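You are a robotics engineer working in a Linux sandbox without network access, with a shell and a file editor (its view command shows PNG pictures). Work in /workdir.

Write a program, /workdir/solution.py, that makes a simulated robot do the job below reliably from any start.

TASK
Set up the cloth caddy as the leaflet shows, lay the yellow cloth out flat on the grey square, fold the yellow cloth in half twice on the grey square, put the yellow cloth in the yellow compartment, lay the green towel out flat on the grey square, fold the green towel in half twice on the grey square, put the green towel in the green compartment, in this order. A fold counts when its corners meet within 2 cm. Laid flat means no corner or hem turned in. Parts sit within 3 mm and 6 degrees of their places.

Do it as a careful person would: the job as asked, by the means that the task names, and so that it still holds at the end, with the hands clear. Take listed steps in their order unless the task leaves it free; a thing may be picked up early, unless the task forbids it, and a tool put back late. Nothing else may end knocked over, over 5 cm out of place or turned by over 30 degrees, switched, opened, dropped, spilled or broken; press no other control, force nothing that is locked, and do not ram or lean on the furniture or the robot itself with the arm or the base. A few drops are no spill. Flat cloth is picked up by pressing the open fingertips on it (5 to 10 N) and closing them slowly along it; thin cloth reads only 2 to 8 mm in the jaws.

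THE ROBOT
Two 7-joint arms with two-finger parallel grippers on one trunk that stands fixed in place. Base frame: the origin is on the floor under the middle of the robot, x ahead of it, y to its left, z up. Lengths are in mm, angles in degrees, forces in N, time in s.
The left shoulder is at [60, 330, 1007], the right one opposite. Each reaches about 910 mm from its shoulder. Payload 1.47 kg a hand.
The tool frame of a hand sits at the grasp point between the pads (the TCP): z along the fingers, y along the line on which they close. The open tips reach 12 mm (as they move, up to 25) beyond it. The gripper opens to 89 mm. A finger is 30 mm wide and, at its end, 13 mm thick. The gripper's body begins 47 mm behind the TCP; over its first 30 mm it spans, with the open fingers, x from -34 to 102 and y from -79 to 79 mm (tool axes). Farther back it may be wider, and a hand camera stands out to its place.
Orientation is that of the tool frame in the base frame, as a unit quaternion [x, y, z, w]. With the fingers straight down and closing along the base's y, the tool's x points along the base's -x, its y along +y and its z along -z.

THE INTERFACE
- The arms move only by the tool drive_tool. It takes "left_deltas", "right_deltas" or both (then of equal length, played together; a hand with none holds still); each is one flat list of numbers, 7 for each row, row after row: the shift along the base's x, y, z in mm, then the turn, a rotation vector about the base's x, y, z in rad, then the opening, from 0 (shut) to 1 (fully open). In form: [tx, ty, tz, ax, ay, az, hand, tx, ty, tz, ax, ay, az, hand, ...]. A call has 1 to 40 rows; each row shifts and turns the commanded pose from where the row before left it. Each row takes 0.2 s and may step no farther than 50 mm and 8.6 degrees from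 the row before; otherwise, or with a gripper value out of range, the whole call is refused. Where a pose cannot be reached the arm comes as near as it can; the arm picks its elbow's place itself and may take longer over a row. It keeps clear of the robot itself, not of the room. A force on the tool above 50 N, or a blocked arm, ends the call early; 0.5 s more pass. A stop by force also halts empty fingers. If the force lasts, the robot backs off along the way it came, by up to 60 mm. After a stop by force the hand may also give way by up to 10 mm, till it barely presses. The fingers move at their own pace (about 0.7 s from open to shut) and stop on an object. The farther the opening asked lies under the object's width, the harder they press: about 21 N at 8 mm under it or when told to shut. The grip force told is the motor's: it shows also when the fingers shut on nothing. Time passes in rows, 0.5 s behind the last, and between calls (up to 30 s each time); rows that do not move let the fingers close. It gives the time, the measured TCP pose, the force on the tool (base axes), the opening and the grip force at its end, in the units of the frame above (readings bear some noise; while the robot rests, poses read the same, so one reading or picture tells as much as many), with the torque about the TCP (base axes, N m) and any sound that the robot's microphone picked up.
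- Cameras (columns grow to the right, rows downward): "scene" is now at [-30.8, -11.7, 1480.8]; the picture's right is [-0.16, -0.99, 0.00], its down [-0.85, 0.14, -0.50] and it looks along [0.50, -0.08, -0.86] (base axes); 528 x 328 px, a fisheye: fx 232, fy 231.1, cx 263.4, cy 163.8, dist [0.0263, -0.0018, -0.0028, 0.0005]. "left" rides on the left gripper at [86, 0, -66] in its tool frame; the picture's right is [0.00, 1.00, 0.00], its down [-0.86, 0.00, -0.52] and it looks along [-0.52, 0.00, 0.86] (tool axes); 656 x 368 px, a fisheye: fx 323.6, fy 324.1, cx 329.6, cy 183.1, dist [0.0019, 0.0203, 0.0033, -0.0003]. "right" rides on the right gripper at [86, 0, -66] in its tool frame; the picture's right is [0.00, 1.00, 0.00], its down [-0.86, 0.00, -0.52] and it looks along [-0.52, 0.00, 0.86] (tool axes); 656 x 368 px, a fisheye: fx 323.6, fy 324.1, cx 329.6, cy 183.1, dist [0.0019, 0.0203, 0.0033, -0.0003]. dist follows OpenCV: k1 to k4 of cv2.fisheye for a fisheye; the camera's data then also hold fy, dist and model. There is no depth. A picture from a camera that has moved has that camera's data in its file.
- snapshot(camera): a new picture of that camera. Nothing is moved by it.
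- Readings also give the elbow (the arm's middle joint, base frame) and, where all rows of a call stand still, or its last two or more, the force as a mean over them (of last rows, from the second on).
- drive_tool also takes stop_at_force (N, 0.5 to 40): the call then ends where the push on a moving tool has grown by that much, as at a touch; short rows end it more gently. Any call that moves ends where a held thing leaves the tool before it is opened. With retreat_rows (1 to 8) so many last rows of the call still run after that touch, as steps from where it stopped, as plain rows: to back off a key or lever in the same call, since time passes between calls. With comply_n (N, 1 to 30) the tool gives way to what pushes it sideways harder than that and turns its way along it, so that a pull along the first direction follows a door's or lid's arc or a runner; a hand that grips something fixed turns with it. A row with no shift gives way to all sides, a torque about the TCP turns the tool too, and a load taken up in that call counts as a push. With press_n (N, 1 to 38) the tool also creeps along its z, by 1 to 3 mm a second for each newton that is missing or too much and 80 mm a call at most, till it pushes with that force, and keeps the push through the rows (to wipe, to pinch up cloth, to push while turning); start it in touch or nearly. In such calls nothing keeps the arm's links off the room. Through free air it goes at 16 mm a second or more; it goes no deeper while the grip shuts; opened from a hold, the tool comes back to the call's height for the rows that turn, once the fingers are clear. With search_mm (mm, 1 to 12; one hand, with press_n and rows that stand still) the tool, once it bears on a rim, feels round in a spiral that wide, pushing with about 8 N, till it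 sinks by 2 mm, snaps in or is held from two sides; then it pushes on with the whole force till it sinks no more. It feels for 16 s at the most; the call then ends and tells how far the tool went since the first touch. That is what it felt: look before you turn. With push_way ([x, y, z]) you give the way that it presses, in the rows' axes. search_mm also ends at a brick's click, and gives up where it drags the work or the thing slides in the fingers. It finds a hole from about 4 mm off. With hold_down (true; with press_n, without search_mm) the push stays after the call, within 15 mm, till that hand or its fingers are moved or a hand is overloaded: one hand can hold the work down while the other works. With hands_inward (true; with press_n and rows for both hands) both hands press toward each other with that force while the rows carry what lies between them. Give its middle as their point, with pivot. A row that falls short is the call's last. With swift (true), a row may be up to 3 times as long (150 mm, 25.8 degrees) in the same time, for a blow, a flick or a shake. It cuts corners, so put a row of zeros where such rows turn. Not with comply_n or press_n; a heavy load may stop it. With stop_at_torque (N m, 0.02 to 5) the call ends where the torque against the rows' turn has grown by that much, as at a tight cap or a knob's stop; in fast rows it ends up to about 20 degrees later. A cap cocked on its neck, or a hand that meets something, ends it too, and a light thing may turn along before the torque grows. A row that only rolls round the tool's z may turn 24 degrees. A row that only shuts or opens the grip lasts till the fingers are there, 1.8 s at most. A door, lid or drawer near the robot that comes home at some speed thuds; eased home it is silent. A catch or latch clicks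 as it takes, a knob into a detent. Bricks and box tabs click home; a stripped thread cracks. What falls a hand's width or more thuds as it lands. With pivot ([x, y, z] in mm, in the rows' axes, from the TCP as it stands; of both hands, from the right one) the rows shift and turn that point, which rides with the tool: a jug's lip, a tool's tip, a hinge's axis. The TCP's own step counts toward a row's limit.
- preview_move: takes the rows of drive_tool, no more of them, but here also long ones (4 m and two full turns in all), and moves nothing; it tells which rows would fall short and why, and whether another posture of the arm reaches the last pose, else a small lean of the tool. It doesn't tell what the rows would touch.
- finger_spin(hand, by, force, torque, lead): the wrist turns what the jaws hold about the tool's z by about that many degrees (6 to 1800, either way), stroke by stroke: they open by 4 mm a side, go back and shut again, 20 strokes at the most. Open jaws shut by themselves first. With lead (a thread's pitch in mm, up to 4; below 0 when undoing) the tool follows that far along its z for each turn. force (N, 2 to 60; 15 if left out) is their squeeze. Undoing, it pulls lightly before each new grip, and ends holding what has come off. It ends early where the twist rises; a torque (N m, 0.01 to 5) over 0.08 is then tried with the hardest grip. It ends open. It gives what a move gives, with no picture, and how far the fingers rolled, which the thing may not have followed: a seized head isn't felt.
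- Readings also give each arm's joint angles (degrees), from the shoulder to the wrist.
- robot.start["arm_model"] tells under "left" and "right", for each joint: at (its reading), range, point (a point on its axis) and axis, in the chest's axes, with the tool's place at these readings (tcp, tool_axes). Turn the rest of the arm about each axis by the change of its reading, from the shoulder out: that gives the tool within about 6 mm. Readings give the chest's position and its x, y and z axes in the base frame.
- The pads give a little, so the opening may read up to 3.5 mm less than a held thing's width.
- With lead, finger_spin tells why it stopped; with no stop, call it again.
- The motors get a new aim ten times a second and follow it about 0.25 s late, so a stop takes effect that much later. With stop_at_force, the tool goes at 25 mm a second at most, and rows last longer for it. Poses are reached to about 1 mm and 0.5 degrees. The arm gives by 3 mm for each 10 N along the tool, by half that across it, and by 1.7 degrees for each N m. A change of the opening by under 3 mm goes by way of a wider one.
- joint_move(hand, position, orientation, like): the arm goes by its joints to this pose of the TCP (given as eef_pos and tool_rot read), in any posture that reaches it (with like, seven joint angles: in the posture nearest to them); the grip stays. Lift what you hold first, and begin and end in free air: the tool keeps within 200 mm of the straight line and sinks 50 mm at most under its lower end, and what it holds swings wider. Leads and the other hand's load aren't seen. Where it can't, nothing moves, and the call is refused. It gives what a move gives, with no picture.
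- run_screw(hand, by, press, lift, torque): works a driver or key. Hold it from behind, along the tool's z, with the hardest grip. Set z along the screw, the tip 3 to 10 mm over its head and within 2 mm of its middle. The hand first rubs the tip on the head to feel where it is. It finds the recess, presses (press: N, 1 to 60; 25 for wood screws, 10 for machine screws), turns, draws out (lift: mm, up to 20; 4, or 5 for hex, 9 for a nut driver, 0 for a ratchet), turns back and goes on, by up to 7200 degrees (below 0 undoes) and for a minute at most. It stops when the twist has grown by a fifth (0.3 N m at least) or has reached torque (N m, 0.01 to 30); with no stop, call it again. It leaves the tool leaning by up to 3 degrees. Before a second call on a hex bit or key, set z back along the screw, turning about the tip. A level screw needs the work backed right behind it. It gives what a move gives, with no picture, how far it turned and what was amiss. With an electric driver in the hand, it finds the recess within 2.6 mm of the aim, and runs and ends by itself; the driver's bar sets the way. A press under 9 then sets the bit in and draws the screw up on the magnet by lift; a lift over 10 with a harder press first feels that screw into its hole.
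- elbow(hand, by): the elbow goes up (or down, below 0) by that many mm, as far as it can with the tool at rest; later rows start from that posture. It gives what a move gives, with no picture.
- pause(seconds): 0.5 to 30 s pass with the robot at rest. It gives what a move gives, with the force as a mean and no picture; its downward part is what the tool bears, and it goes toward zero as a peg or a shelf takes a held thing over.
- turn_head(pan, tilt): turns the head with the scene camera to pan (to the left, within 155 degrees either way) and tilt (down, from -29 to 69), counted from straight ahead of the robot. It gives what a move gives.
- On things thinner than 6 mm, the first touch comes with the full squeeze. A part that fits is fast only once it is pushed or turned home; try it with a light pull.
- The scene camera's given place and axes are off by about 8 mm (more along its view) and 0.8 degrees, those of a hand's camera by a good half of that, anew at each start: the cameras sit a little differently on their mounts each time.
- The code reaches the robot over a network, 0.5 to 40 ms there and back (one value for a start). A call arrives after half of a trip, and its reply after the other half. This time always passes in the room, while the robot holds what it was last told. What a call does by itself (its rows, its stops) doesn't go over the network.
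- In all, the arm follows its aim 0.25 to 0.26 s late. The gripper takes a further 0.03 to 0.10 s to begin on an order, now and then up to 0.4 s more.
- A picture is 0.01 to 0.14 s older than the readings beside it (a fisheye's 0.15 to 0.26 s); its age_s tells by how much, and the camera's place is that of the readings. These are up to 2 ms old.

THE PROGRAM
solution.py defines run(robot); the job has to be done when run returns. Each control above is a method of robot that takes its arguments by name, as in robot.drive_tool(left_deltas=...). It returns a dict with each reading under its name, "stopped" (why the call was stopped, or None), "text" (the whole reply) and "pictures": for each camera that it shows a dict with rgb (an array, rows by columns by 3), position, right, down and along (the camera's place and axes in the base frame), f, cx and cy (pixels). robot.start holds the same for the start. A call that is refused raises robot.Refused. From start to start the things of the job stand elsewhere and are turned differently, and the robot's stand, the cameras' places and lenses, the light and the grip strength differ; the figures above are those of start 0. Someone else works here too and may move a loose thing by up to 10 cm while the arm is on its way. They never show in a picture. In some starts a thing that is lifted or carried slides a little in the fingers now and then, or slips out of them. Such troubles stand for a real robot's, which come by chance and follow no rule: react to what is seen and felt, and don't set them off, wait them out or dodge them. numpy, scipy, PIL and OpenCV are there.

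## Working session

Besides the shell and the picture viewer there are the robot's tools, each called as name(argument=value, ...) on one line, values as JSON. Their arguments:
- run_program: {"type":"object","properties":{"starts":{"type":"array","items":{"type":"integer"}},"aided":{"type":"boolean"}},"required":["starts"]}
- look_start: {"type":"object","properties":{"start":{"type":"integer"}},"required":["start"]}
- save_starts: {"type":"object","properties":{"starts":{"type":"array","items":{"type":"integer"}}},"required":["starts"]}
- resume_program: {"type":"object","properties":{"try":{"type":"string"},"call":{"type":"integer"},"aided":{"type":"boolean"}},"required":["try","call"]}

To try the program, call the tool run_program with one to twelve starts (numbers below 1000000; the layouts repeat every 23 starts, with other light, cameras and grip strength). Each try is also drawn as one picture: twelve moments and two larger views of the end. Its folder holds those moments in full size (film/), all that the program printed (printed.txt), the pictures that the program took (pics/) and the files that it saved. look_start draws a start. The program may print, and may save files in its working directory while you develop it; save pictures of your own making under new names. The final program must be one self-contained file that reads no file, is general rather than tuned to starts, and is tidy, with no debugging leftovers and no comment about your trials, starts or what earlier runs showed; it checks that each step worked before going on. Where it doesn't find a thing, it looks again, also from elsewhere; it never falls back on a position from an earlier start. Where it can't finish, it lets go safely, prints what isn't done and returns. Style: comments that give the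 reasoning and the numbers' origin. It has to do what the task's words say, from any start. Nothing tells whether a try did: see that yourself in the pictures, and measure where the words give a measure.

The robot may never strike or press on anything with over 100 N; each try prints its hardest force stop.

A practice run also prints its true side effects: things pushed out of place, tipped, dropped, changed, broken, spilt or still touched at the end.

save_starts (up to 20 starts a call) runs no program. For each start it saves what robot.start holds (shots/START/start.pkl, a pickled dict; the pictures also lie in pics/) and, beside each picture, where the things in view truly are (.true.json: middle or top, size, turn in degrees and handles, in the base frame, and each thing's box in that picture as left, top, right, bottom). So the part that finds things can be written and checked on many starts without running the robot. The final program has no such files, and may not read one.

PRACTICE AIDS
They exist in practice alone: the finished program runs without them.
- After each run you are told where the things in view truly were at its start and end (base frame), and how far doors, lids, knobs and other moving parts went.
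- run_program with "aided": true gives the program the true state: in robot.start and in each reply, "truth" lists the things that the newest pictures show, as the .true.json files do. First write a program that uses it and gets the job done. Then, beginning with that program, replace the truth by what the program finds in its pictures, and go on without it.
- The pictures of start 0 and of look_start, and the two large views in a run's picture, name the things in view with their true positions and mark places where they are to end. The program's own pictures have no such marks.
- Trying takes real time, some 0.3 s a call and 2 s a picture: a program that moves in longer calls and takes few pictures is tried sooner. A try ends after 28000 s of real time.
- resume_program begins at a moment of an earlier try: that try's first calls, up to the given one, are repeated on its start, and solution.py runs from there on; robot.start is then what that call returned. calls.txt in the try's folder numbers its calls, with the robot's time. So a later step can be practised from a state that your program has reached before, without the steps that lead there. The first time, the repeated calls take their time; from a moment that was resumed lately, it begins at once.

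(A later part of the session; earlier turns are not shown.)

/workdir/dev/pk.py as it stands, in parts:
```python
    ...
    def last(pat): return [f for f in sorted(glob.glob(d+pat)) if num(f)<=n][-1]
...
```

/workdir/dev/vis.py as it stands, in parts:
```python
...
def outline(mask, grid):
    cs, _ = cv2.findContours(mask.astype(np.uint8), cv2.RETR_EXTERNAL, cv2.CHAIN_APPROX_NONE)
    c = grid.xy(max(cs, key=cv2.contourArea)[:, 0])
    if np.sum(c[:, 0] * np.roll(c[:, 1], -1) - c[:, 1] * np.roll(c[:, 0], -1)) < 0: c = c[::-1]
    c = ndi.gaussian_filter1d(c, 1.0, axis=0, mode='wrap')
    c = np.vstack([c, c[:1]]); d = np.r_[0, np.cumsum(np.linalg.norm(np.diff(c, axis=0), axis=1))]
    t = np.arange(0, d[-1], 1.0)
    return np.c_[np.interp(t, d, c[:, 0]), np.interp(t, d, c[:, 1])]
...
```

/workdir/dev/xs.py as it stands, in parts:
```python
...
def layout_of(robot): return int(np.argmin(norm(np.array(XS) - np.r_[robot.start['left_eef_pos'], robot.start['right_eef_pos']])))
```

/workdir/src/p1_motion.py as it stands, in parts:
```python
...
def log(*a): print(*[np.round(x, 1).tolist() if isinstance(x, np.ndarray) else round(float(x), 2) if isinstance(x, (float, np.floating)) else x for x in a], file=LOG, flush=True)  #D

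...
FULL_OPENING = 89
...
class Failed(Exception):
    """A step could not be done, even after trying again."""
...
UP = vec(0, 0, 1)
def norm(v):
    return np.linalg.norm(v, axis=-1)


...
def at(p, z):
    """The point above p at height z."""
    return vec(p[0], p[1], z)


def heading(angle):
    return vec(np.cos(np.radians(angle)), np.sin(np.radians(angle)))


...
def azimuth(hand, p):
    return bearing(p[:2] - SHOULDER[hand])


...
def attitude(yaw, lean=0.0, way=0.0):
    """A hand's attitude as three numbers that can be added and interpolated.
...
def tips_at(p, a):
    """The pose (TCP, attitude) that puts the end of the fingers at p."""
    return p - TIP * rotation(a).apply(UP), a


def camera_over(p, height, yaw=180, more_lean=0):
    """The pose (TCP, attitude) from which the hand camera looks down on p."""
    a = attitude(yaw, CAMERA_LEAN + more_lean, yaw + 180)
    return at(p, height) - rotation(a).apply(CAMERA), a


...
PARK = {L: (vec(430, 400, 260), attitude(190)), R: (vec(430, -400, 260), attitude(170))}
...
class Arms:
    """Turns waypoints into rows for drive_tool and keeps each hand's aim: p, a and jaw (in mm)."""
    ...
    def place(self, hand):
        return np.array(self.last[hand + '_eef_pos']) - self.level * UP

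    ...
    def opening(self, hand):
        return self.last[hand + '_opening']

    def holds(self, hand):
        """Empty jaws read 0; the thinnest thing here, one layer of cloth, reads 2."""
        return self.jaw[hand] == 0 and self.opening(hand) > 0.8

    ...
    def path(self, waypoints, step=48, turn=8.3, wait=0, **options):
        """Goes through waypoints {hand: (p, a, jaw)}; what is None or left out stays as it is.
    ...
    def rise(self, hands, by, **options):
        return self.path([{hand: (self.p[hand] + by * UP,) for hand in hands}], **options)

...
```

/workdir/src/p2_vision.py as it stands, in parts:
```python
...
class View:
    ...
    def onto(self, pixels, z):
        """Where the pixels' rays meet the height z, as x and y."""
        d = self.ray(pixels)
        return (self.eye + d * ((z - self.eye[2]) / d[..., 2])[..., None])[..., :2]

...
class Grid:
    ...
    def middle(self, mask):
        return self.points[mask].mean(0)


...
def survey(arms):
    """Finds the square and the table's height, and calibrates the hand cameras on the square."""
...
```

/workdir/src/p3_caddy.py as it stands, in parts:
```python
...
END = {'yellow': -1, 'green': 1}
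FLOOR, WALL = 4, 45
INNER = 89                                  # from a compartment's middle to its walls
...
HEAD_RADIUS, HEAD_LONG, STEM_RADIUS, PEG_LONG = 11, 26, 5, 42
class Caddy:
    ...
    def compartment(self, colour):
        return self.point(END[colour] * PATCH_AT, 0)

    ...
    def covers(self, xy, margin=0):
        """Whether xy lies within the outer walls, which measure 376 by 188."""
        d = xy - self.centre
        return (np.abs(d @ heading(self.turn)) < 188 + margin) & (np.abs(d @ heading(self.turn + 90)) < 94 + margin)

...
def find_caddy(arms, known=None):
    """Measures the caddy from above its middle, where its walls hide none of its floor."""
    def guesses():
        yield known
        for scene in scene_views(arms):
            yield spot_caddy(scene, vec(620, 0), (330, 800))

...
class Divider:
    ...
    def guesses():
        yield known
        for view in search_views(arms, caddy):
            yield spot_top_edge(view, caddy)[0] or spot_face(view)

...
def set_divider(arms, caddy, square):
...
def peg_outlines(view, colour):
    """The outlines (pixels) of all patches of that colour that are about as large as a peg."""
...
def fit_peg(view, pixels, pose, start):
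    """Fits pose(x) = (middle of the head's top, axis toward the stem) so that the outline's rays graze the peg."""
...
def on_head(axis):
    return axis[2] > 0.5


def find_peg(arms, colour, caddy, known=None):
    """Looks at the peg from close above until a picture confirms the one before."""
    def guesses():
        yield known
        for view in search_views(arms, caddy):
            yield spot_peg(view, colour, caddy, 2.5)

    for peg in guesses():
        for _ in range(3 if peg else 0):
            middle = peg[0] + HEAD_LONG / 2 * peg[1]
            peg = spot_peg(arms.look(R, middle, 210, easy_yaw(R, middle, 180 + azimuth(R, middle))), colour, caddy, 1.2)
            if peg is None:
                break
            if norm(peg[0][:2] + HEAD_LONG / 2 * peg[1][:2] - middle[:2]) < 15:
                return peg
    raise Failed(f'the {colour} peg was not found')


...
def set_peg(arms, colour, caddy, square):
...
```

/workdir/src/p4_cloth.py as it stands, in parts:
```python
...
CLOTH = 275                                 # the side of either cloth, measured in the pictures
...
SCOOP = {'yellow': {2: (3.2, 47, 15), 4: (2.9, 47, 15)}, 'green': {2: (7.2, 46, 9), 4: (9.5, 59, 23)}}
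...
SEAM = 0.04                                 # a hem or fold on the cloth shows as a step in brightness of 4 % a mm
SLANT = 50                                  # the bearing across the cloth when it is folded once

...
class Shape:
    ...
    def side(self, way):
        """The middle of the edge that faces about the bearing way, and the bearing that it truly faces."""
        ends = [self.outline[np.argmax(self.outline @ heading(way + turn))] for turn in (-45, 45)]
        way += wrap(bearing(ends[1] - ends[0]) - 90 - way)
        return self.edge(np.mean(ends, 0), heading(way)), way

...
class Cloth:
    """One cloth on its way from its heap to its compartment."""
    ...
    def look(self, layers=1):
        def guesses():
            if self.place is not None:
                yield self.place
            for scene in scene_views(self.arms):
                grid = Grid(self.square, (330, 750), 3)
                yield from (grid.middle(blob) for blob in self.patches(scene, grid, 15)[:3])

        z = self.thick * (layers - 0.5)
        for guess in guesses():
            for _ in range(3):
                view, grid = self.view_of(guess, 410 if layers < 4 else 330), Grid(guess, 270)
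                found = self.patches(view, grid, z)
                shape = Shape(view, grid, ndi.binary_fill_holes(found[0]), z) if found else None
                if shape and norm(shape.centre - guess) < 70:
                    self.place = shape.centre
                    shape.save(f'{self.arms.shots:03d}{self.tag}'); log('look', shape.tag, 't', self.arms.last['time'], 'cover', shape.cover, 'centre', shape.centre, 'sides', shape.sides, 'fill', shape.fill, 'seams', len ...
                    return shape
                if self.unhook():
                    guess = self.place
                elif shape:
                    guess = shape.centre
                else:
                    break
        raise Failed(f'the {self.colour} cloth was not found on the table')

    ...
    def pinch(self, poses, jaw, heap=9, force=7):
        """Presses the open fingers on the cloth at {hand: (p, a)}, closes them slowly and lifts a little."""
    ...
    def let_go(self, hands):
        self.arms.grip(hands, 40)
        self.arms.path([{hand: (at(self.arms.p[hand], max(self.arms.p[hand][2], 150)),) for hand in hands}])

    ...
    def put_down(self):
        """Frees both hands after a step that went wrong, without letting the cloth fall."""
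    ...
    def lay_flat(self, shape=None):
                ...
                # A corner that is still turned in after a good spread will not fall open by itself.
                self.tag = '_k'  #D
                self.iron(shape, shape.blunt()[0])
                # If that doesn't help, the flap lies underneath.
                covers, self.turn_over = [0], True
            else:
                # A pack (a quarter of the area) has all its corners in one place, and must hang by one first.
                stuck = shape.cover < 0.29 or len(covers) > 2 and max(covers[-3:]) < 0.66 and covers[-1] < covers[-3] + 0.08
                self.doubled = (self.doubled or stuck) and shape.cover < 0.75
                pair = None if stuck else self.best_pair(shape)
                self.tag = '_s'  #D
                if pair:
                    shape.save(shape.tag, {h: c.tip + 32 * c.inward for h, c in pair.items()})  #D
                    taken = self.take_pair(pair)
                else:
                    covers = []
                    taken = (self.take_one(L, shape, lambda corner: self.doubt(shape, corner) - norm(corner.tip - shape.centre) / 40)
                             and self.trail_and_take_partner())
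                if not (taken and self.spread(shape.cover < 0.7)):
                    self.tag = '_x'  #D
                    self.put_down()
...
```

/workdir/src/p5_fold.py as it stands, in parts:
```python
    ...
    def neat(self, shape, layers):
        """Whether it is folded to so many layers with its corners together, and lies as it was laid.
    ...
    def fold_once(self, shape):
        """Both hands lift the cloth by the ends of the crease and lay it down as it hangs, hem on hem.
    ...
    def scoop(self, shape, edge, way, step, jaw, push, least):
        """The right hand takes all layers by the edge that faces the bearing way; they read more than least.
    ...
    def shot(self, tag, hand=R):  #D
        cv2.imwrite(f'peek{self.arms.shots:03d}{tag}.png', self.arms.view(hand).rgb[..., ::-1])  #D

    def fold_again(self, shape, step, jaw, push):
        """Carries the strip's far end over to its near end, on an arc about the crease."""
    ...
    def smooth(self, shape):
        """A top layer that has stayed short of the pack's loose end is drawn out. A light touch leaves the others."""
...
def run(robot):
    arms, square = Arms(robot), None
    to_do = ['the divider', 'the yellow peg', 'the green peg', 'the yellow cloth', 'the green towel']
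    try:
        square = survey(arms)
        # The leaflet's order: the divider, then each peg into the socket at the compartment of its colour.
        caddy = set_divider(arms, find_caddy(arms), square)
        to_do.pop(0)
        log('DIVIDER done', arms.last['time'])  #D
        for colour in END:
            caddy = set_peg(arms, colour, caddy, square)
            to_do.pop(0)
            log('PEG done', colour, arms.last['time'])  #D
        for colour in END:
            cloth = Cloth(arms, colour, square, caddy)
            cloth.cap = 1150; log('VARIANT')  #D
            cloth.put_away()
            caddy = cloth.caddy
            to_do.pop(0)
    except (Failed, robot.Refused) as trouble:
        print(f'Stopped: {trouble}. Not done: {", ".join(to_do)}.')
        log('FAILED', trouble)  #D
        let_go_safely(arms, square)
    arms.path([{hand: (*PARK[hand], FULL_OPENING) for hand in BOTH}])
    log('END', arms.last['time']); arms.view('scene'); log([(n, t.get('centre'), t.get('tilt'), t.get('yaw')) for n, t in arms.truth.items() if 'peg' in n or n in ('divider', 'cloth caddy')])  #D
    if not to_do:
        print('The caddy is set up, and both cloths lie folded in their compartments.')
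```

```bash
cd /workdir/src; cat p1_motion.py; cat m_stow.py; cat ../dev/mk.sh; nproc; free -g
```

```text
"""Sets up the cloth caddy, then flattens, folds twice and stows the yellow cloth and the green towel.

Lengths are in mm, angles in degrees, forces in N. Places are in the base frame, except that heights
are counted from the table top. "Near" and "far" are along x, as the robot sees them.
"""
from dataclasses import dataclass
from itertools import permutations

import cv2
import numpy as np
from scipy import ndimage as ndi
from scipy.optimize import least_squares
from scipy.spatial.transform import Rotation as Rot
import pickle  #D
LOG = open('log.txt', 'a')  #D
def log(*a): print(*[np.round(x, 1).tolist() if isinstance(x, np.ndarray) else round(float(x), 2) if isinstance(x, (float, np.floating)) else x for x in a], file=LOG, flush=True)  #D

L, R = 'left', 'right'
BOTH = (L, R)
SIDE = {L: 1, R: -1}
OTHER = {L: R, R: L}

# From the robot's description.
SHOULDER = {L: (60, 330), R: (60, -330)}
FULL_OPENING = 89
TIP = 24.4                  # the shut fingertips reach this far beyond the TCP, pressed lightly
CAMERA = (86, 0, -66)       # the hand camera's place in the tool frame
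CAMERA_LEAN = 29            # with the tool leaning so, the camera looks about straight down
# From its joint axes: the wrist lies this far behind the TCP, and at table height it can be
# this far from the shoulder with a little to spare.
WRIST, WRIST_REACH = 290, 706
DESK_HEIGHT = 740           # a standard desk; only the first guess, the survey feels the real height


class Failed(Exception):
    """A step could not be done, even after trying again."""


# ---------------------------------------------------------------- geometry

def vec(*numbers):
    return np.array(numbers, float)


UP = vec(0, 0, 1)


def norm(v):
    return np.linalg.norm(v, axis=-1)


def unit(v):
    return v / (norm(v) + 1e-12)


def at(p, z):
    """The point above p at height z."""
    return vec(p[0], p[1], z)


def heading(angle):
    return vec(np.cos(np.radians(angle)), np.sin(np.radians(angle)))


def bearing(v):
    return float(np.degrees(np.arctan2(v[1], v[0])))


def wrap(angle, period=360):
    return (angle + period / 2) % period - period / 2


def cross(a, b):
    return a[..., 0] * b[..., 1] - a[..., 1] * b[..., 0]


def azimuth(hand, p):
    return bearing(p[:2] - SHOULDER[hand])


def radius(hand, p):
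    return float(norm(p[:2] - SHOULDER[hand]))


def attitude(yaw, lean=0.0, way=0.0):
    """A hand's attitude as three numbers that can be added and interpolated.

    The fingers point down and close across the bearing yaw, toward which the camera looks; then
    they are swung out by lean toward the bearing way. The yaw is never wrapped, since the wrist's
    stop must not be crossed: it lies where the camera looks straight away from the shoulder.
    """
    return np.r_[yaw, lean * heading(way)]


def easy_yaw(hand, p, yaw, period=360):
    """The equal of yaw that keeps the wrist nearest the middle of its range at p."""
    middle = 180 + azimuth(hand, p)
    return middle + wrap(yaw - middle, period)


def rotation(a):
    return (Rot.from_rotvec(np.radians([a[2], -a[1], 0])) * Rot.from_euler('z', a[0], degrees=True)
            * Rot.from_quat([0, 1, 0, 0]))


def attitude_of(rot, near_yaw):
    fingers = rot.apply(UP)
    a = attitude(0, np.degrees(np.arccos(np.clip(-fingers[2], -1, 1))), bearing(fingers))
    a[0] = near_yaw + wrap(-bearing((rotation(a).inv() * rot).apply([1, 0, 0])) - near_yaw)
    return a


def tips_at(p, a):
    """The pose (TCP, attitude) that puts the end of the fingers at p."""
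    return p - TIP * rotation(a).apply(UP), a


def camera_over(p, height, yaw=180, more_lean=0):
    """The pose (TCP, attitude) from which the hand camera looks down on p."""
    a = attitude(yaw, CAMERA_LEAN + more_lean, yaw + 180)
    return at(p, height) - rotation(a).apply(CAMERA), a


def swung(pose, pivot, axis, angle):
    """The pose (TCP, attitude) turned by angle about an axis through pivot."""
    turn = Rot.from_rotvec(np.radians(angle) * axis)
    return pivot + turn.apply(pose[0] - pivot), attitude_of(turn * rotation(pose[1]), pose[1][0])


def lean_to_reach(hand, p, way):
    """The least lean toward way that brings the wrist within reach for fingers at p."""
    for lean in range(0, 33, 2):
        if radius(hand, p[:2] - WRIST * np.sin(np.radians(lean)) * heading(way)) < WRIST_REACH:
            return lean
    return 90


# A waiting hand hangs in front of its shoulder, clear of the table and of the other arm.
PARK = {L: (vec(430, 400, 260), attitude(190)), R: (vec(430, -400, 260), attitude(170))}


# ---------------------------------------------------------------- motion

class Arms:
    """Turns waypoints into rows for drive_tool and keeps each hand's aim: p, a and jaw (in mm)."""

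    def __init__(self, robot):
        self.robot, self.last = robot, robot.start
        self.level = DESK_HEIGHT
        self.mount = {camera: np.zeros(6) for camera in (L, R, 'scene')}
        self.p, self.a, self.jaw = {}, {}, {}
        self.calls = self.shots = 0  #D
        for hand in BOTH:
            # The last joint tells how far the wrist is wound up.
            wound = SIDE[hand] * self.last[hand + '_joint angles'][6]
            self.a[hand] = attitude(180 + azimuth(hand, self.place(hand)) + wound)
            self.jaw[hand] = FULL_OPENING
            self.sync(hand)

    def place(self, hand):
        return np.array(self.last[hand + '_eef_pos']) - self.level * UP

    def turned(self, hand):
        return Rot.from_quat(self.last[hand + '_tool_rot'])

    def opening(self, hand):
        return self.last[hand + '_opening']

    def holds(self, hand):
        """Empty jaws read 0; the thinnest thing here, one layer of cloth, reads 2."""
        return self.jaw[hand] == 0 and self.opening(hand) > 0.8

    def sync(self, hand):
        self.p[hand] = self.place(hand)
        self.a[hand] = attitude_of(self.turned(hand), self.a[hand][0])

    def view(self, camera):
        reply = self.robot.snapshot(camera=camera)
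        self.calls += 1; self.shots += 1; self.truth = {t['name']: t for t in reply.get('truth', [])}  #D
        pickle.dump(dict(pic=reply['pictures'][camera], level=self.level, mount=self.mount[camera], truth=self.truth, last={k: v for k, v in self.last.items() if k not in ('pictures', 'truth')}), open(f'snap_{self.shots:03d}_{camera}.pkl', 'wb'))  #D
        return View(reply['pictures'][camera], self.level, self.mount[camera])

    def rows(self, rows, **options):
        """Plays {hand: rows}. True if they ran to their end and the hands arrived."""
        for first in range(0, len(next(iter(rows.values()))), 40):
            deltas = {hand + '_deltas': np.ravel(rows[hand][first:first + 40]).astype(float).tolist() for hand in rows}
            self.last = self.robot.drive_tool(**deltas, **options)
            self.calls += 1  #D
            if 'sound' in self.last['text'].lower() or 'heard' in self.last['text'].lower(): log('   SOUND', [l for l in self.last['text'].split('\n') if 'sound' in l.lower() or 'heard' in l.lower()])  #D
            if self.last['stopped']:
                if 'as much as was asked' not in self.last['stopped']: log('   STOP', self.calls, self.last['stopped'])  #D
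                break
        arrived = not self.last['stopped']
        for hand in rows:
            off = np.degrees((self.turned(hand) * rotation(self.a[hand]).inv()).magnitude())
            short = norm(self.place(hand) - self.p[hand]) > 12 or off > 3
            if not getattr(self, 'quiet', 0) and short and not self.last['stopped'] and 'press_n' not in options: log('   SHORT', self.calls, hand, self.p[hand], self.a[hand], self.place(hand), off, self.last[hand + '_joint angles'])  #D
            if short or self.last['stopped'] or 'press_n' in options:
                self.sync(hand)
            arrived &= not short
        return arrived

    def path(self, waypoints, step=48, turn=8.3, wait=0, **options):
        """Goes through waypoints {hand: (p, a, jaw)}; what is None or left out stays as it is.

        step and turn are the most for one row, just under drive_tool's limits; wait adds still rows.
        """
        hands = [hand for hand in BOTH if any(hand in w for w in waypoints)]
        rows = {hand: [] for hand in hands}
        for w in waypoints:
            goal = {}
            for hand in hands:
                given = (*w.get(hand, ()), None, None, None)
                now = (self.p[hand], self.a[hand], self.jaw[hand])
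                goal[hand] = [old if new is None else new for old, new in zip(now, given)]
            n = max(1, *(int(np.ceil(norm(goal[hand][0] - self.p[hand]) / step - 1e-6)) for hand in hands))
            while True:
                turns = {}
                for hand in hands:
                    stages = [rotation(a) for a in np.linspace(self.a[hand], goal[hand][1], n + 1)]
                    turns[hand] = [(b * a.inv()).as_rotvec() for a, b in zip(stages, stages[1:])]
                most = np.degrees(norm(np.array(list(turns.values()))).max())
                if most <= turn:
                    break
                n = max(n + 1, int(n * most / turn))
            for hand in hands:
                p, a, jaw = goal[hand]
                rows[hand] += [[*(p - self.p[hand]) / n, *t, jaw / FULL_OPENING] for t in turns[hand]]
                self.p[hand], self.a[hand], self.jaw[hand] = p, a, jaw
        for hand in hands:
            rows[hand] += [[0] * 6 + [self.jaw[hand] / FULL_OPENING]] * wait
        return self.rows(rows, **options)

    def move(self, hand, p=None, a=None, jaw=None, **options):
        return self.path([{hand: (p, a, jaw)}], **options)

    def rise(self, hands, by, **options):
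        return self.path([{hand: (self.p[hand] + by * UP,) for hand in hands}], **options)

    def lift_off(self, hands, by, force):
        """Rises from a push. The outstretched arm gives by up to 0.9 mm a newton, so its aim is read anew."""
        self.quiet = 1  #D
        self.rise(hands, by + 0.9 * force, wait=1)
        self.quiet = 0  #D
        for hand in hands:
            self.sync(hand)

    def grip(self, hands, jaw):
        self.path([{hand: (None, None, jaw) for hand in hands}])

    def settle(self, hand, p, a, jaw=None):
        """Goes to a pose and takes out what the arm missed it by, down to its steps of about 1 mm."""
        arrived = self.move(hand, p, a, jaw, wait=2)
        for _ in range(3):
            if not arrived or norm(self.place(hand) - p) < 1:
                break
            self.sync(hand)
            arrived = self.move(hand, p, a, wait=1)
        return arrived

    def press(self, hand, force, rows=4, **options):
        still = [0] * 6 + [self.jaw[hand] / FULL_OPENING]
        self.rows({hand: [still] * rows}, press_n=force, push_way=[0, 0, -1], **options)

    def feel(self, hand, p, a, force):
        """Presses the shut fingertips on what should be at p and returns the height found."""
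        self.move(hand, *tips_at(p + 50 * UP, a), 0, wait=1)
        if self.move(hand, *tips_at(p + 12 * UP, a), stop_at_force=5):
            self.move(hand, *tips_at(p - 7 * UP, a), step=2.5, stop_at_force=3)
        if self.last['stopped']:
            self.press(hand, force)
        height = (self.place(hand) + TIP * self.turned(hand).apply(UP))[2]
        log('   feel', p, height, self.last[hand + '_ft_force'])  #D
        self.lift_off([hand], 30, force)
        return height

    def look(self, hand, p, height, yaw=180, more_lean=0):
        """A hand's picture of p from above; the still rows outlast the picture's lag of 0.26 s."""
        jaw = 0 if self.holds(hand) else FULL_OPENING
        self.path([{hand: (*camera_over(p, height, yaw, more_lean), jaw), OTHER[hand]: PARK[OTHER[hand]]}], wait=3)
        return self.view(hand)

    def untwist(self, hand):
        """Long turns can leave the elbow swung aside, where the arm soon runs out of reach."""
        joints = self.last[hand + '_joint angles']
        if abs(joints[2]) > 50 or abs(joints[4]) > 75:
            plain = [azimuth(hand, self.p[hand]), 10, 0, 100, 0, 60, 0]
            try:
                self.last = self.robot.joint_move(hand=hand, position=(self.p[hand] + self.level * UP).tolist(),
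                                                  orientation=rotation(self.a[hand]).as_quat().tolist(), like=plain)
            except self.robot.Refused:
                log('   untwist refused', hand, joints)  #D
                return
            self.calls += 1; log('   untwist', hand, joints, self.last[hand + '_joint angles'])  #D
            self.sync(hand)


import random
def grab(c, shape, kind, jaw, push):
    arms = c.arms
    step = SCOOP[c.colour][4][0]
    if kind == 'tip':
        centre, _, _, turn = oblong(shape.outline)
        way = SLANT - 135 + wrap(turn + 45 - (SLANT - 135), 90)
        edge, half = shape.outline[np.argmax(shape.outline @ heading(way))], 95
        step *= 0.9
    else:
        (edge, way), half = shape.side(SLANT - 180), CLOTH / 4
        if kind == 'near':
            edge = shape.edge(edge + 33 * heading(way + 90) - 30 * heading(way), heading(way))
    if not c.scoop(shape, edge, way, step, jaw, push):
        return None
    length, a = 2 * half - 12 - jaw / 2, attitude(easy_yaw(R, edge, way + 90, 180), 12, way + 180)
    peel = ((20, 55), (0.6 * length, length + 30), (0.6 * length, length + 70))
    lifted = arms.path([{R: tips_at(at(edge - (jaw - 4 + by) * heading(way), z), a)} for by, z in peel], step=20, wait=2)
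    log('  lifted', arms.opening(R), 'yaw', a[0], 'way', way)
    return (length, half, way, a) if lifted and arms.holds(R) else None


def lay_on_table(c, centre, length, half, way, a, jaw):
    arms = c.arms
    def pose(by, z):
        return {R: tips_at(at(centre - by * heading(way), z), a)}
    arms.path([pose(half + 45, length + 40)], step=25, wait=2)
    c.shot('hangscene', 'scene')
    arms.path([pose(half + 20, length + 12), pose(half - 0.5 * length, 0.62 * length), pose(half - 0.85 * length, 0.3 * length)], step=20)
    arms.path([pose(half - length, 3 * c.thick + 8)], step=5)
    arms.path([{R: (None, None, width)} for width in (26, 38, max(46, jaw - 6))], wait=2)
    arms.rise([R], 90, step=15)


def lay_in(c, length, half, way0, a, jaw, kind):
    arms, centre = c.arms, c.caddy.compartment(c.colour)
    way, wall = (c.caddy.turn + 45, INNER * 1.414) if kind == 'tip' else (c.caddy.turn + 90, INNER)
    yaw = a[0] + wrap(way - way0 - 180)
    def pose(by, z, lean=12):
        return {R: tips_at(at(centre + by * heading(way) + (kind == 'near') * 33 * heading(way - 90), z), attitude(yaw, lean, way))}
    first, lean = (145, 28) if kind == 'tip' else (150, 12)
    over = [pose(first, length + 30, lean), pose(wall - 0.35 * length, WALL + 0.6 * length, (lean + 12) / 2)]
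    down = [pose(wall - 0.8 * length, WALL + 0.1 * length), pose(half - length, FLOOR + 3 * c.thick + 8)]
    if not (arms.path([pose(first, length + 70, lean)], step=30, wait=2) and arms.holds(R)):
        return False
    c.shot('hangscene', 'scene')
    if not (arms.path(over, step=20) and arms.path(down, step=5, stop_at_force=6)):
        return False
    log('  laid', arms.opening(R)); c.shot('laid')
    arms.path([{R: (None, None, width)} for width in (26, 38, 46)], wait=2)
    arms.rise([R], 90, step=15)
    return True


def stow_experiment(robot, arms, k, colour):
    rng = random.Random(k)
    square = survey(arms)
    caddy = set_divider(arms, find_caddy(arms), square); log('DIVIDER done', arms.last['time'])
    if colour == 'green':
        y = Cloth(arms, 'yellow', square, caddy); sh = y.look(); p = sh.centre
        if y.pinch({L: (p, attitude(180))}, 60, 60):
            arms.path([{L: (at(p, 230),)}, {L: (at(square + (-130, 480), 200),)}, {L: (at(square + (-130, 560), 80),)}])
        y.let_go([L])
    c = Cloth(arms, colour, square, caddy); c.cap = CAP = 900; log('VARIANT')
    allv = {'green': [('edge', 47, 28), ('edge', 66, 24), ('near', 50, 20), ('tip', 50, 15), ('tip', 66, 20)], 'yellow': [('tip', 47, 15), ('tip', 60, 15)]}[colour]
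    combos = []; shape = None
    while arms.last['time'] < CAP:
        shape = c.lay_flat(shape)
        if not c.fold_once(shape):
            c.put_down(); shape = None; continue
        c.tag = 'fold1'; shape = c.look(2)
        if not c.neat(shape, 2): continue
        if not c.fold_again(shape, *SCOOP[colour][2]):
            log('STEP', colour, 2, False, arms.last['time']); c.put_down(); c.tag = ''; shape = None; continue
        log('STEP', colour, 2, True, arms.last['time'])
        c.tag = 'fold2'; shape = c.look(4); c.peek(shape, 'corner')
        n = 0
        while c.neat(shape, 4) and arms.last['time'] < CAP + 40:
            if not combos:
                combos = list(allv); rng.shuffle(combos)
            kind, jaw, push = combos.pop(); n += 1
            real = n > 2 or n == 2 and rng.random() < 0.3 or arms.last['time'] > CAP - 120
            log('TRIAL', kind, jaw, push, 'real' if real else 'table', shape.tag)
            if real: c.caddy = find_caddy(arms, c.caddy)
            got = grab(c, shape, kind, jaw, push)
            if got is None:
                c.put_down()
            elif real:
                ok = lay_in(c, *got, jaw, kind) and c.stowed()
                log('RESULT', ok, arms.shots)
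                if arms.last['time'] > CAP - 120: return
                c.fetch_back(); c.tag = ''; shape = None
                break
            else:
                c.place = square + (-50, 55)
                lay_on_table(c, c.place, *got, jaw)
            c.tag = 'after'; shape = c.look(4); log('RESULT', shape.tag); c.peek(shape, 'corner')
        else:
            c.shunned = -4 * heading(SLANT + 45)


def run(robot):
    arms, k = Arms(robot), layout_of(robot)
    try:
        stow_experiment(robot, arms, k, 'yellow' if k in (1, 4, 7, 21) else 'green')
    except Failed as trouble:
        log('FAILED', trouble)
    log('END', arms.last['time'])
#!/bin/bash
cat "$@" > /workdir/solution.py
python3 -m pyflakes /workdir/solution.py 2>/dev/null || python3 -c "import ast;ast.parse(open('/workdir/solution.py').read())"
2
               total        used        free      shared  buff/cache   available
Mem:               3           0           3           0           0           3
Swap:              0           0           0
```

```bash
cd /workdir/src; sed -n 275,367p p4_cloth.py; grep -rn "def layout_of" -A12 /workdir/src /workdir/dev | head -30; cat ../dev/mock.py | head -80
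```

```text
                now, later = abs(wound), abs(wound + twist)
                cost = abs(angle - ridge) / 15 + lean / 5 + max(now, later) / 200 + max(0, now - 150) / 3 + max(0, later - 150) / 8
                choices.append((cost, p, attitude(azimuth(hand, p) + 180 + np.clip(wound, -168, 168), min(lean, 32), out)))
        return min(choices, key=lambda choice: choice[0])[1:]

    def hover(self, p, a, jaw):
        return (*tips_at(at(p, 90), a), jaw)

    def seen_again(self, hand, corner, within):
        """The corner as the hand's camera now shows it, since it may have moved; None if it is gone."""
        view, grid = self.arms.view(hand), Grid(corner.tip, within + 40)
        mask = self.shown(view, grid, 2)
        if mask.sum() < 500:
            return None
        same = [c for c in corners_of(outline_of(mask, grid), 22) if norm(c.tip - corner.tip) < within and c.inward @ corner.inward > 0.6]
        if same and corner.angle:
            return min(same, key=lambda c: norm(c.tip - corner.tip) + 4 * c.doubt)
        return corner if mask[norm(grid.points - corner.tip - 32 * corner.inward) < 5].any() else None

    def take_corner(self, hand, corner, within=45, **wishes):
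        """Looks at the corner once more and pinches it, with a wider opening after a miss.

        Of corners that lie on one another, a light pinch gathers only the top one.
        """
        tries = [(self.jaw + more, 7) for more in (0, 5, 10)]
        for jaw, force in [(self.jaw - 4, 2.5), *tries] if self.doubled else tries:
            self.arms.move(hand, *self.hover(*self.corner_pose(hand, corner, jaw, **wishes), jaw), wait=1)
            corner = self.seen_again(hand, corner, within)
            if corner is None:
                break
            pose = self.corner_pose(hand, corner, jaw, **wishes)
            # The other hand may have dragged this corner after it.
            if self.arms.holds(OTHER[hand]) and clearance({**self.arms.p, hand: pose[0]}) < HAND_WIDTH - 8:
                log('  crowded', clearance({**self.arms.p, hand: pose[0]}))  #D
                break
            if self.pinch({hand: pose}, jaw, force=force):
                self.gripped[hand] = bearing(corner.inward) - self.arms.a[hand][0]
                return True
        return False

    def held(self, hand):
        """The corner that a hand holds, moved and turned along with it."""
        inward = heading(self.arms.a[hand][0] + self.gripped.get(hand, 90))
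        return Corner(self.arms.p[hand][:2] - 32 * inward, inward, 0, 0)

    def let_go(self, hands):
        self.arms.grip(hands, 40)
        self.arms.path([{hand: (at(self.arms.p[hand], max(self.arms.p[hand][2], 150)),) for hand in hands}])

    def unpinch(self, shifts, jaw):
        """The pinch run backwards, which smooths the ridge out again, while each hand moves by its shift."""
        arms = self.arms
        rows = {hand: [[0] * 7] * 5 + [[*shift / 4, 0, 0, 0, 0, width / FULL_OPENING]
                                       for width in np.linspace(max(arms.opening(hand) + 6, 14), jaw, 4)]
                for hand, shift in shifts.items()}
        arms.jaw.update(dict.fromkeys(shifts, jaw))
        arms.rows(rows, press_n=4, push_way=[0, 0, -1])
        arms.lift_off(shifts, 110, 4)

    def trail(self, hand, end=180):
        """Lifts the cloth clear and lays it down in a trail across the square, which brings out corners.

        True if the hand still holds it. The corner's middle line is turned along the trail, so that it fans out.
        """
        arms, sign = self.arms, np.sign(end)
        yaw = arms.a[hand][0] - 90 * sign - bearing(self.held(hand).inward)
        yaw = 180 - SIDE[hand] * 35 + np.clip(wrap(yaw - 180 + SIDE[hand] * 35), -125, 125)

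        def pose(y, z, lean, way):
            # The fingers lean away from their shoulder, for reach.
            return {hand: (at(self.square + (-45, sign * y), z), attitude(yaw, lean, -SIDE[hand] * way))}

        first = at(0.7 * arms.p[hand][:2] + 0.3 * (self.square - (45, 0)), 300)
        arms.path([{hand: (first, attitude((arms.a[hand][0] + yaw) / 2, 20, azimuth(hand, first)))},
                   pose(-60, 390, 30, 70), pose(-135, 385, 40, 70)])
        self.place = self.square + (-45, 30 * sign)
        if not arms.holds(hand):
            return False
        arms.path([pose(-80, 320, 40, 70), pose(10, 215, 30, 80), pose(115, 80, 30, 80), pose(abs(end), 45, 25, 90)], step=45)
        return arms.holds(hand)

    def unhook(self):
        """A cloth that is not where it was let go may hang on a finger's pad. If so, the other hand pulls it off."""
        arms = self.arms
        arms.grip(BOTH, 0)
        hand = next((hand for hand in BOTH if arms.holds(hand)), None)
        log('  unhook', hand, arms.opening(L), arms.opening(R))  #D
        if hand is None:
            return False
        other, spot, self.gripped = OTHER[hand], self.square - (45, 60 * SIDE[hand]), {hand: 90 * SIDE[hand]}
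        arms.path([{other: PARK[other]}])
        if self.trail(hand, 115 * SIDE[hand]):
            arms.move(other, *camera_over(spot, 410), FULL_OPENING, wait=3)
/workdir/dev/xs.py:4:def layout_of(robot): return int(np.argmin(norm(np.array(XS) - np.r_[robot.start['left_eef_pos'], robot.start['right_eef_pos']])))
import sys,glob,pickle,os,copy,numpy as np
sys.path.insert(0,'/workdir'); os.makedirs('/tmp/mock',exist_ok=True); os.chdir('/tmp/mock')
from solution import *
def snap(run,n): return pickle.load(open(glob.glob(f'/workdir/runs/{run}/snap_{n:03d}_*')[0],'rb'))
class Mock:
    class Refused(Exception): pass
    def __init__(s,sn,verbose=False): s.sn=sn; s.start=s.state=dict(sn['last']); s.v=verbose
    def snapshot(s,camera): return dict(s.state,pictures={camera:s.sn['pic']})
    def turn_head(s,**k): return s.state
    def pause(s,**k): return s.state
    def joint_move(s,**k): return s.state
    def drive_tool(s,**k):
        st=s.state=dict(s.state,stopped=None)
        for h in BOTH:
            if h+'_deltas' not in k: continue
            rows=np.reshape(k[h+'_deltas'],(-1,7)); m=3 if k.get('swift') else 1
            assert len(rows)<=40 and norm(rows[:,:3]).max()<=50*m and np.degrees(norm(rows[:,3:6]).max())<=8.6*m and 0<=rows[:,6].min() and rows[:,6].max()<=1,rows
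            p=np.array(st[h+'_eef_pos'],float); r=Rot.from_quat(st[h+'_tool_rot'])
            for row in rows: p=p+row[:3]; r=Rot.from_rotvec(row[3:6])*r
            if 'stop_at_force' in k or 'press_n' in k: p[2]=max(p[2],s.sn['level']+24)
            st[h+'_eef_pos']=p.tolist(); st[h+'_tool_rot']=r.as_quat().tolist(); st[h+'_opening']=max(rows[-1,6]*89,4); st[h+'_ft_force']=[0,0,k.get('press_n',0)]
            st['time']+=0.2*len(rows)+0.5
            if s.v: print(h,len(rows),(p-[0,0,s.sn['level']]).round(0),'tips',(p-[0,0,s.sn['level']]+TIP*r.apply(UP)).round(0),attitude_of(r,200).round(0),round(rows[-1,6]*89),{a:b for a,b in k.items() if 'deltas' not in a},'wrist',round(radius(h,p-WRIST*r.apply(UP))))
        return st
def setup(run,n,colour,layers,sq,verbose=True):
    sn=snap(run,n); arms=Arms(Mock(sn,verbose)); arms.level=sn['level']; arms.mount={h:sn['mount'] for h in (L,R,'scene')}
    for h in BOTH: arms.sync(h)
    c=Cloth(arms,colour,vec(*sq),Caddy(vec(620,sq[1]-295),0)); v=View(sn['pic'],sn['level'],sn['mount']); z=c.thick*(layers-.5); g=Grid(v.eye[:2]+(25,0),270)
    return c,Shape(v,g,ndi.binary_fill_holes(c.patches(v,g,z)[0]),z)
```

```bash
cd /workdir/src; cp p3_caddy.py ../dev/p3_v35.py; cp p4_cloth.py ../dev/p4_v35.py; cp p5_fold.py ../dev/p5_v35.py
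python3 - <<'E'
s=open('p3_caddy.py').read()
old='''def find_peg(arms, colour, caddy, known=None):
'''
new='''def which_way_up(arms, colour, foot):
    """From straight above, a peg on its stem can pass for one on its head.

    Seen from aside, the wrong guess puts the head 16 too high or low, and so the peg some 11 off its place.
    """
    yaw = 180 + azimuth(R, foot)
    view = arms.look(R, foot[:2] + 130 * heading(yaw + 90), 210, yaw)
    outlines = [pixels for pixels in peg_outlines(view, colour) if norm(view.onto(pixels.mean(0), 20) - foot[:2]) < 40]

    def off(peg):
        fits = [fit_peg(view, pixels, lambda x: (at(x, peg[0][2]), peg[1]), foot[:2]) for pixels in outlines]
        log('  way up', peg[1], [(round(miss, 2), (top - foot)[:2].round(1).tolist()) for miss, top, _ in fits])  #D
        return min((norm((top - foot)[:2]) + 5 * miss for miss, top, _ in fits), default=0)

    return min([(foot + PEG_LONG * UP, -UP), (foot, UP)], key=off)


def find_peg(arms, colour, caddy, known=None):
'''
assert s.count(old)==1; s=s.replace(old,new)
old='''            if norm(peg[0][:2] + HEAD_LONG / 2 * peg[1][:2] - middle[:2]) < 15:
                return peg
'''
new='''            if norm(peg[0][:2] + HEAD_LONG / 2 * peg[1][:2] - middle[:2]) < 15:
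                return which_way_up(arms, colour, peg[0]) if on_head(peg[1]) else peg
'''
assert s.count(old)==1; s=s.replace(old,new)
open('p3_caddy.py','w').write(s)

s=open('p4_cloth.py').read()
old='''                self.doubled = (self.doubled or stuck) and shape.cover < 0.75
'''
new='''                self.doubled = (self.doubled or stuck) and shape.cover < 0.75
                if len(covers) > 3 and min(covers[-4:]) > 0.8:
                    # A hem that stays tucked under through so many spreads falls open on the upper face.
                    covers, self.turn_over = covers[-1:], True
'''
assert s.count(old)==1; s=s.replace(old,new)
old='''        z = self.thick * (layers - 0.5)
        for guess in guesses():
'''
new='''        if self.arms.last['time'] > PATIENCE:
            raise Failed(f'the {self.colour} cloth has taken too long')
        z = self.thick * (layers - 0.5)
        for guess in guesses():
'''
assert s.count(old)==1; s=s.replace(old,new)
old='''SLANT = 50 '''
new='''PATIENCE = 2400                             # s; about four times what the whole job needs if nothing goes wrong
SLANT = 50 '''
assert s.count(old)==1; s=s.replace(old,new)
open('p4_cloth.py','w').write(s)
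E
cat ../dev/xs.py | cut -c1-300; cat ../dev/pk.py; ls ../runs | tail -14; grep -n "peg\|grip\|set down" ../runs/*035*153*/log.txt | head -40
```

```text
XS = [[442, 136, 1052, 324, -631, 1026], [531, 92, 1020, 277, -667, 1010], [383, 82, 1087, 403, -227, 1091], [458, 70, 991, 302, -649, 1019], [453, 93, 987, 303, -648, 1087], [441, 141, 998, 348, -608, 1090], [385, 72, 1076, 277, -666, 1024], [438, 150, 1036, 402, -229, 1031], [380, 92, 1087, 400, -
def layout_of(robot): return int(np.argmin(norm(np.array(XS) - np.r_[robot.start['left_eef_pos'], robot.start['right_eef_pos']])))
import cv2,glob,numpy as np,sys,re
rows=[]
for a in sys.argv[1:]:
    run,k,n=a.split(':'); n=int(n); d=f'/workdir/runs/{run}_start{k}/'
    num=lambda f:int(re.findall(r'(?:peek|top)(\d+)',f)[0])
    def last(pat): return [f for f in sorted(glob.glob(d+pat)) if num(f)<=n][-1]
    row=[]
    fs=[sorted([last('top*fold2.png')]+[f for f in glob.glob(d+'top*smooth.png') if num(f)<=n],key=num)[-1],last('peek*corner.png'),last('peek*scoop.png'),last('peek*hang.png'),last('peek*hangscene.png'),last('peek*laid.png'),last('peek*stowed.png')]
    for i,f in enumerate(fs):
        im=cv2.imread(f); h,w=im.shape[:2]
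        if i==0: c=h//2; im=im[c-125:c+125,c-125:c+125]
        elif i==4: im=im[20:260,200:440]
        elif i==6: im=im[64:304,208:448]
        elif i==1: im=im[:,144:512]
        else: im=im[:,144:512]
        im=cv2.resize(im,(280,280),interpolation=cv2.INTER_AREA if im.shape[0]>280 else cv2.INTER_CUBIC); cv2.putText(im,f'{k}:'+f.split('/')[-1][:-4].replace('peek',''),(4,14),0,0.5,(0,0,255),1); row.append(im)
    rows.append(np.hstack(row))
cv2.imwrite('/workdir/dev/m.png',np.vstack(rows))
035_start156
035_start157
035_start158
035_start159
999_start0
999_start10
999_start11
999_start2
999_start3
999_start4
999_start5
999_start6
999_start7
999_start8
8:  grip 4.1 [-0.1, -0.1, 0.3] [-0.02, 0.03, -0.02] [0.4, -2.0, -0.3]
18:peg yellow 0.27 [538.8, -535.8, 42.0] [-0.0, -0.0, -1.0] [0.27, 0.35, 1.1, 2.0, 1.09, 2.08]
19:peg yellow 0.23 [538.1, -536.1, 42.0] [-0.0, -0.0, -1.0] [0.23, 0.69, 1.49, 1.54, 1.48, 1.54]
20:  grip 21.6 [0.7, 0.0, 0.3] [-1.1, -1.1, 1.4]
25:peg yellow 0.27 [550.7, -359.7, 58.0] [-0.0, -0.0, -1.0] [0.75, 1.8, 0.27, 1.48, 1.53, 1.49, 1.51]
28:peg green 1.23 [448.5, -387.7, 11.0] [0.5, -0.9, 0.0] [2.83, 2.99, 1.86, 1.23, 1.23, 1.87]
29:peg green 0.44 [447.8, -387.1, 11.0] [0.5, -0.9, 0.0] [3.45, 4.25, 2.48, 4.65, 0.44, 2.49]
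30:  grip 21.2 [0.6, 0.5, 0.2] [1.4, -0.0, 0.9]
31:  set down [-0.4, -0.5, 0.7] 21.2 [0.1, -0.6, 1.4]
32:peg green 0.5 [590.2, 35.4, 11.0] [0.8, 0.6, 0.0] [3.33, 4.1, 0.5, 0.5, 2.37, 0.5]
33:  grip 21.6 [-0.1, 0.0, 0.1] [1.1, -1.6, 0.5]
34:  set down [-0.5, -0.1, -0.5] 21.6 [1.2, 0.4, 0.8]
35:peg green 0.4 [493.3, -54.2, 0.0] [0.0, 0.0, 1.0] [0.49, 0.4, 1.54, 1.58, 1.6, 1.61]
36:  grip 21.6 [-1.0, 0.6, -0.6] [-1.4, 0.0, 0.6]
37:  set down [-0.5, 0.4, 1.1] 21.6 [-0.7, -0.4, 0.7]
38:peg green 0.45 [519.7, -37.4, 11.0] [-0.8, -0.5, 0.0] [3.29, 4.05, 2.34, 4.55, 0.45, 0.45]
39:peg green 0.46 [520.0, -37.4, 11.0] [-0.8, -0.5, 0.0] [3.2, 3.98, 2.22, 0.46, 0.46, 4.47]
40:  grip 21.7 [-0.2, -0.3, -0.1] [-0.5, -1.1, -1.3]
41:  set down [-0.0, 0.9, -1.0] 21.7 [-0.3, -0.3, 1.6]
42:peg green 0.54 [603.6, 29.5, 11.0] [0.1, 1.0, 0.0] [3.35, 4.1, 0.55, 0.54, 2.44, 0.54]
43:  grip 21.7 [-0.2, 0.3, -0.6] [1.1, -0.8, 1.1]
44:  set down [-0.0, -0.8, -0.2] 21.7 [-0.9, 0.2, 1.3]
45:peg green 0.41 [494.5, -54.9, 0.0] [0.0, 0.0, 1.0] [0.49, 0.41, 1.59, 1.59, 1.57, 1.59]
46:  grip 21.8 [-0.3, 0.7, 0.8] [-1.3, 0.3, 1.0]
47:  set down [-0.2, 0.8, 1.5] 21.8 [0.0, 0.6, -0.4]
48:peg green 0.48 [519.5, -37.5, 11.0] [-0.8, -0.5, 0.0] [3.29, 4.06, 2.29, 0.48, 0.48, 0.48]
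49:peg green 0.48 [519.8, -37.5, 11.0] [-0.8, -0.5, 0.0] [3.26, 4.04, 2.22, 0.48, 0.48, 0.48]
50:  grip 21.7 [-0.4, 0.3, -0.7] [-1.3, 0.3, -0.5]
51:  set down [1.4, -0.9, -0.2] 21.7 [-0.5, -0.3, -1.2]
52:peg green 0.53 [605.0, 26.7, 11.0] [0.1, 1.0, 0.0] [3.46, 4.22, 0.54, 0.53, 2.43, 0.53]
53:  grip 21.4 [-0.2, 0.3, 0.6] [0.3, -0.2, 0.4]
54:  set down [-1.5, 0.3, -0.6] 21.4 [0.3, -0.3, 0.9]
55:peg green 0.4 [493.0, -54.4, 0.0] [0.0, 0.0, 1.0] [0.49, 0.4, 1.59, 1.55, 1.53, 1.57]
56:  grip 21.4 [-0.2, 0.2, 0.5] [-0.2, -0.5, 0.3]
57:  set down [-0.1, 0.4, 0.7] 21.4 [1.2, -1.2, -0.2]
58:peg green 0.47 [520.4, -37.2, 11.0] [-0.8, -0.5, 0.0] [3.3, 4.05, 2.38, 0.47, 0.47, 0.47]
59:peg green 0.46 [520.8, -37.5, 11.0] [-0.9, -0.5, 0.0] [3.27, 4.06, 2.22, 0.46, 0.46, 0.46]
60:  grip 21.7 [0.2, 0.0, 0.4] [0.2, 0.7, -1.0]
61:  set down [1.1, 0.9, -0.8] 21.7 [0.8, -0.9, -0.4]
62:peg green 0.53 [604.3, 30.4, 11.0] [0.1, 1.0, 0.0] [3.45, 4.2, 0.53, 4.71, 2.45, 4.76]
```

```bash
cd /workdir/src; cat > m_land.py <<'E'


import random
def lshot(c, tag):
    c.shot(tag, L)

def left_top(c, centre):
    # the left camera above the trailing, loose corner
    p = centre + (-85, 85)
    yaw = 180 + azimuth(L, p)
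    return (*camera_over(p, 250, yaw), FULL_OPENING)

def left_side(c, centre):
    p = centre + (-140, 235)
    a = attitude(120, 75, -58)
    return (at(p, 105), a, FULL_OPENING)

def landing(c, kind, length, centre):
    way = c.caddy.turn + 90
    def pose(by, z, lean=12):
        return {R: tips_at(at(centre + by * heading(way), z), attitude(way + 90, lean, way))}
    half, low, n = CLOTH / 4, FLOOR + 3 * c.thick + 8, length
    if kind == 'wall':
        return pose(150, n + 80), [pose(150, n + 25), pose(INNER - 0.35 * n, WALL + 0.6 * n)], [pose(INNER - 0.8 * n, WALL + 0.1 * n), pose(half - n, low)]
    if kind == 'drape':
        return pose(150, n + 80), [pose(160, n + 15), pose(INNER, WALL + 35)], [pose(INNER - 0.8 * n, WALL + 12), pose(half - n, low)]
    if kind == 'direct':
        return pose(50, n + 80), [pose(50, n + 16)], [pose(half - 0.5 * n - 8, 0.62 * n + 4), pose(half - 0.85 * n - 10, 0.3 * n + 4), pose(half - n - 10, low)]
    if kind == 'lean':
        return pose(25, n + 80, 45), [pose(25, n + 5, 45)], [pose(half - 0.7 * n - 8, 0.55 * n + 4, 45), pose(half - 0.9 * n - 10, 0.3 * n + 4, 30), pose(half - n - 10, low, 12)]
    if kind == 'brush':
        return pose(130, n + 80), [pose(130, n + WALL - 10), pose(45, n + WALL - 15), pose(40, n + 12)], [pose(half - 0.6 * n, 0.62 * n + 4), pose(half - 0.88 * n - 3, 0.3 * n + 4), pose(half - n - 5, low)]

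def land_experiment(robot, arms, k, colour):
    rng = random.Random(k)
    square = survey(arms)
    caddy = find_caddy(arms)
    if k in (15, 16):
        caddy = set_divider(arms, caddy, square); log('DIVIDER done', arms.last['time'])
        for col in END:
            caddy = set_peg(arms, col, caddy, square); log('PEG done', col, arms.last['time'])
    if colour == 'green':
        y = Cloth(arms, 'yellow', square, caddy); sh = y.look(); p = sh.centre
        if y.pinch({L: (p, attitude(180))}, 60, 60):
            arms.path([{L: (at(p, 230),)}, {L: (at(square + (-130, 480), 200),)}, {L: (at(square + (-130, 560), 80),)}])
        y.let_go([L])
    c = Cloth(arms, colour, square, caddy); c.cap = CAP = 640; log('VARIANT')
    shape = None
    while arms.last['time'] < CAP:
        shape = c.lay_flat(shape)
        if not c.fold_once(shape):
            c.put_down(); shape = None; continue
        c.tag = 'fold1'; shape = c.look(2)
        if not c.neat(shape, 2): continue
        if not c.fold_again(shape, *SCOOP[colour][2]):
            log('STEP', colour, 2, False, arms.last['time']); c.put_down(); c.tag = ''; shape = None; continue
        log('STEP', colour, 2, True, arms.last['time'])
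        c.tag = 'fold2'; shape = c.look(4)
        if not c.neat(shape, 4) and c.smooth(shape):
            c.tag = 'smooth'; shape = c.look(4)
        while c.neat(shape, 4) and arms.last['time'] < CAP:
            if not trials(c, shape, rng, CAP): return
            c.tag = 'after'; shape = c.look(4)
        c.shunned = -4 * heading(SLANT + 45)

def trials(c, shape, rng, CAP):
    arms, square = c.arms, c.square
    step, jaw, push = SCOOP[c.colour][4]
    log('GRIP', shape.tag)
    (edge, way) = shape.side(SLANT - 180)
    if not c.scoop(shape, edge, way, step, jaw, push, 2.85 * c.thick):
        c.put_down(); return True
    corner = shape.outline[np.argmax(shape.outline @ heading(95))]
    try:
        p = corner + (-15, 40)
        arms.path([{L: (*camera_over(p, 250, 180 + azimuth(L, p)), FULL_OPENING)}], wait=3); lshot(c, 'L_scooped')
        arms.path([{L: PARK[L]}])
    except arms.robot.Refused as e:
        log('refused', e)
    length, a = CLOTH / 2 - 12 - jaw / 2, attitude(way + 270, 12, way + 180)
    peel = ((20, 55), (60, length + 30), (60, length + 80))
    arms.path([{R: tips_at(at(edge - (jaw - 4 + by) * heading(way), z), a)} for by, z in peel], step=20)
    centre = c.caddy.compartment('yellow')
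    kinds = ['wall', 'drape', 'direct', 'lean', 'brush']; rng.shuffle(kinds)
    kinds = kinds[:4]
    if 'direct' not in kinds: kinds[0] = 'direct'
    for n, kind in enumerate(kinds):
        if not arms.holds(R): break
        hang, over, down = landing(c, kind, length, centre)
        arms.path([hang], step=30)
        if n == 0:
            arms.path([{L: left_side(c, centre + (0, 80))}], wait=3); lshot(c, 'L_hang')
            arms.path([{L: (at(arms.p[L], 200) + (-40, 100, 0), attitude(140, 30, -50))}])
        ok = arms.path(over, step=20) and arms.path(down, step=5, stop_at_force=6)
        arms.path([{L: left_top(c, centre)}], wait=3); lshot(c, 'L_' + kind)
        log('LANDED', kind, n, ok, arms.opening(R), arms.shots, arms.last['time'])
        if arms.last['time'] > CAP - 25:
            arms.path([{R: (None, None, width)} for width in (26, 38, 46)], wait=2)
            arms.rise([R], 90, step=15); arms.rise([R], 1, wait=2); lshot(c, 'L_released')
            return False
        arms.path([{L: (arms.p[L] + (-40, 150, 0),)}])
        w = c.caddy.turn + 90
        arms.path([{R: tips_at(at(centre + by * heading(w), z), attitude(w + 90, 12, w))} for by, z in ((-10, 60), (30, length + 25), (40, length + 80))], step=20)
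    arms.path([{L: PARK[L]}])
    if arms.holds(R):
        c.place = square + (-35, 30); half = CLOTH / 4
        def pose(by, z): return {R: tips_at(at(c.place - by * heading(way), z), a)}
        arms.path([pose(half + 45, length + 80), pose(half + 45, length + 40)], step=30, wait=1)
        arms.path([pose(half + 20, length + 12), pose(half - 0.5 * length, 0.62 * length), pose(half - 0.85 * length, 0.3 * length)], step=20)
        arms.path([pose(half - length, 3 * c.thick + 8)], step=5)
        arms.path([{R: (None, None, width)} for width in (26, 38, 46)], wait=2)
        arms.rise([R], 90, step=15)
        return True
    log('LOST'); return False


def run(robot):
    arms, k = Arms(robot), layout_of(robot)
    try:
        land_experiment(robot, arms, k, 'green')
    except Failed as trouble:
        log('FAILED', trouble)
    log('END', arms.last['time'])
E
../dev/mk.sh p1_motion.py p2_vision.py p3_caddy.py p4_cloth.py p5_fold.py ../dev/xs.py m_land.py
ls ../runs/035_start148 | grep -E "fold2|snap" | tail -22 | tr '\n' ' '; head -5 ../runs/035_start148/log.txt
```

```text
snap_083_left.pkl snap_084_right.pkl snap_085_right.pkl snap_086_right.pkl snap_087_right.pkl snap_088_right.pkl snap_089_right.pkl snap_090_right.pkl snap_091_right.pkl snap_092_left.pkl snap_093_left.pkl snap_094_right.pkl snap_095_right.pkl snap_096_right.pkl snap_097_right.pkl snap_098_scene.pkl snap_099_right.pkl snap_100_right.pkl snap_101_scene.pkl top039fold2.png top070fold2.png top092fold2.png    feel [540.0, -112.5, 0.0] 0.0 [-0.6, -0.9, 4.3]
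level 740.0
mounts [604.31, -54.45, 0.08, 175.12, 4.11, -3.54, 8.17, -0.14, 0.03, -0.01, 1.67, 0.6, -5.74, 0.03, -0.09, -0.49] 0.19 797
fewest 148
caddy [619.04, -349.861, 0.064, 1.002] 0.12 133
```

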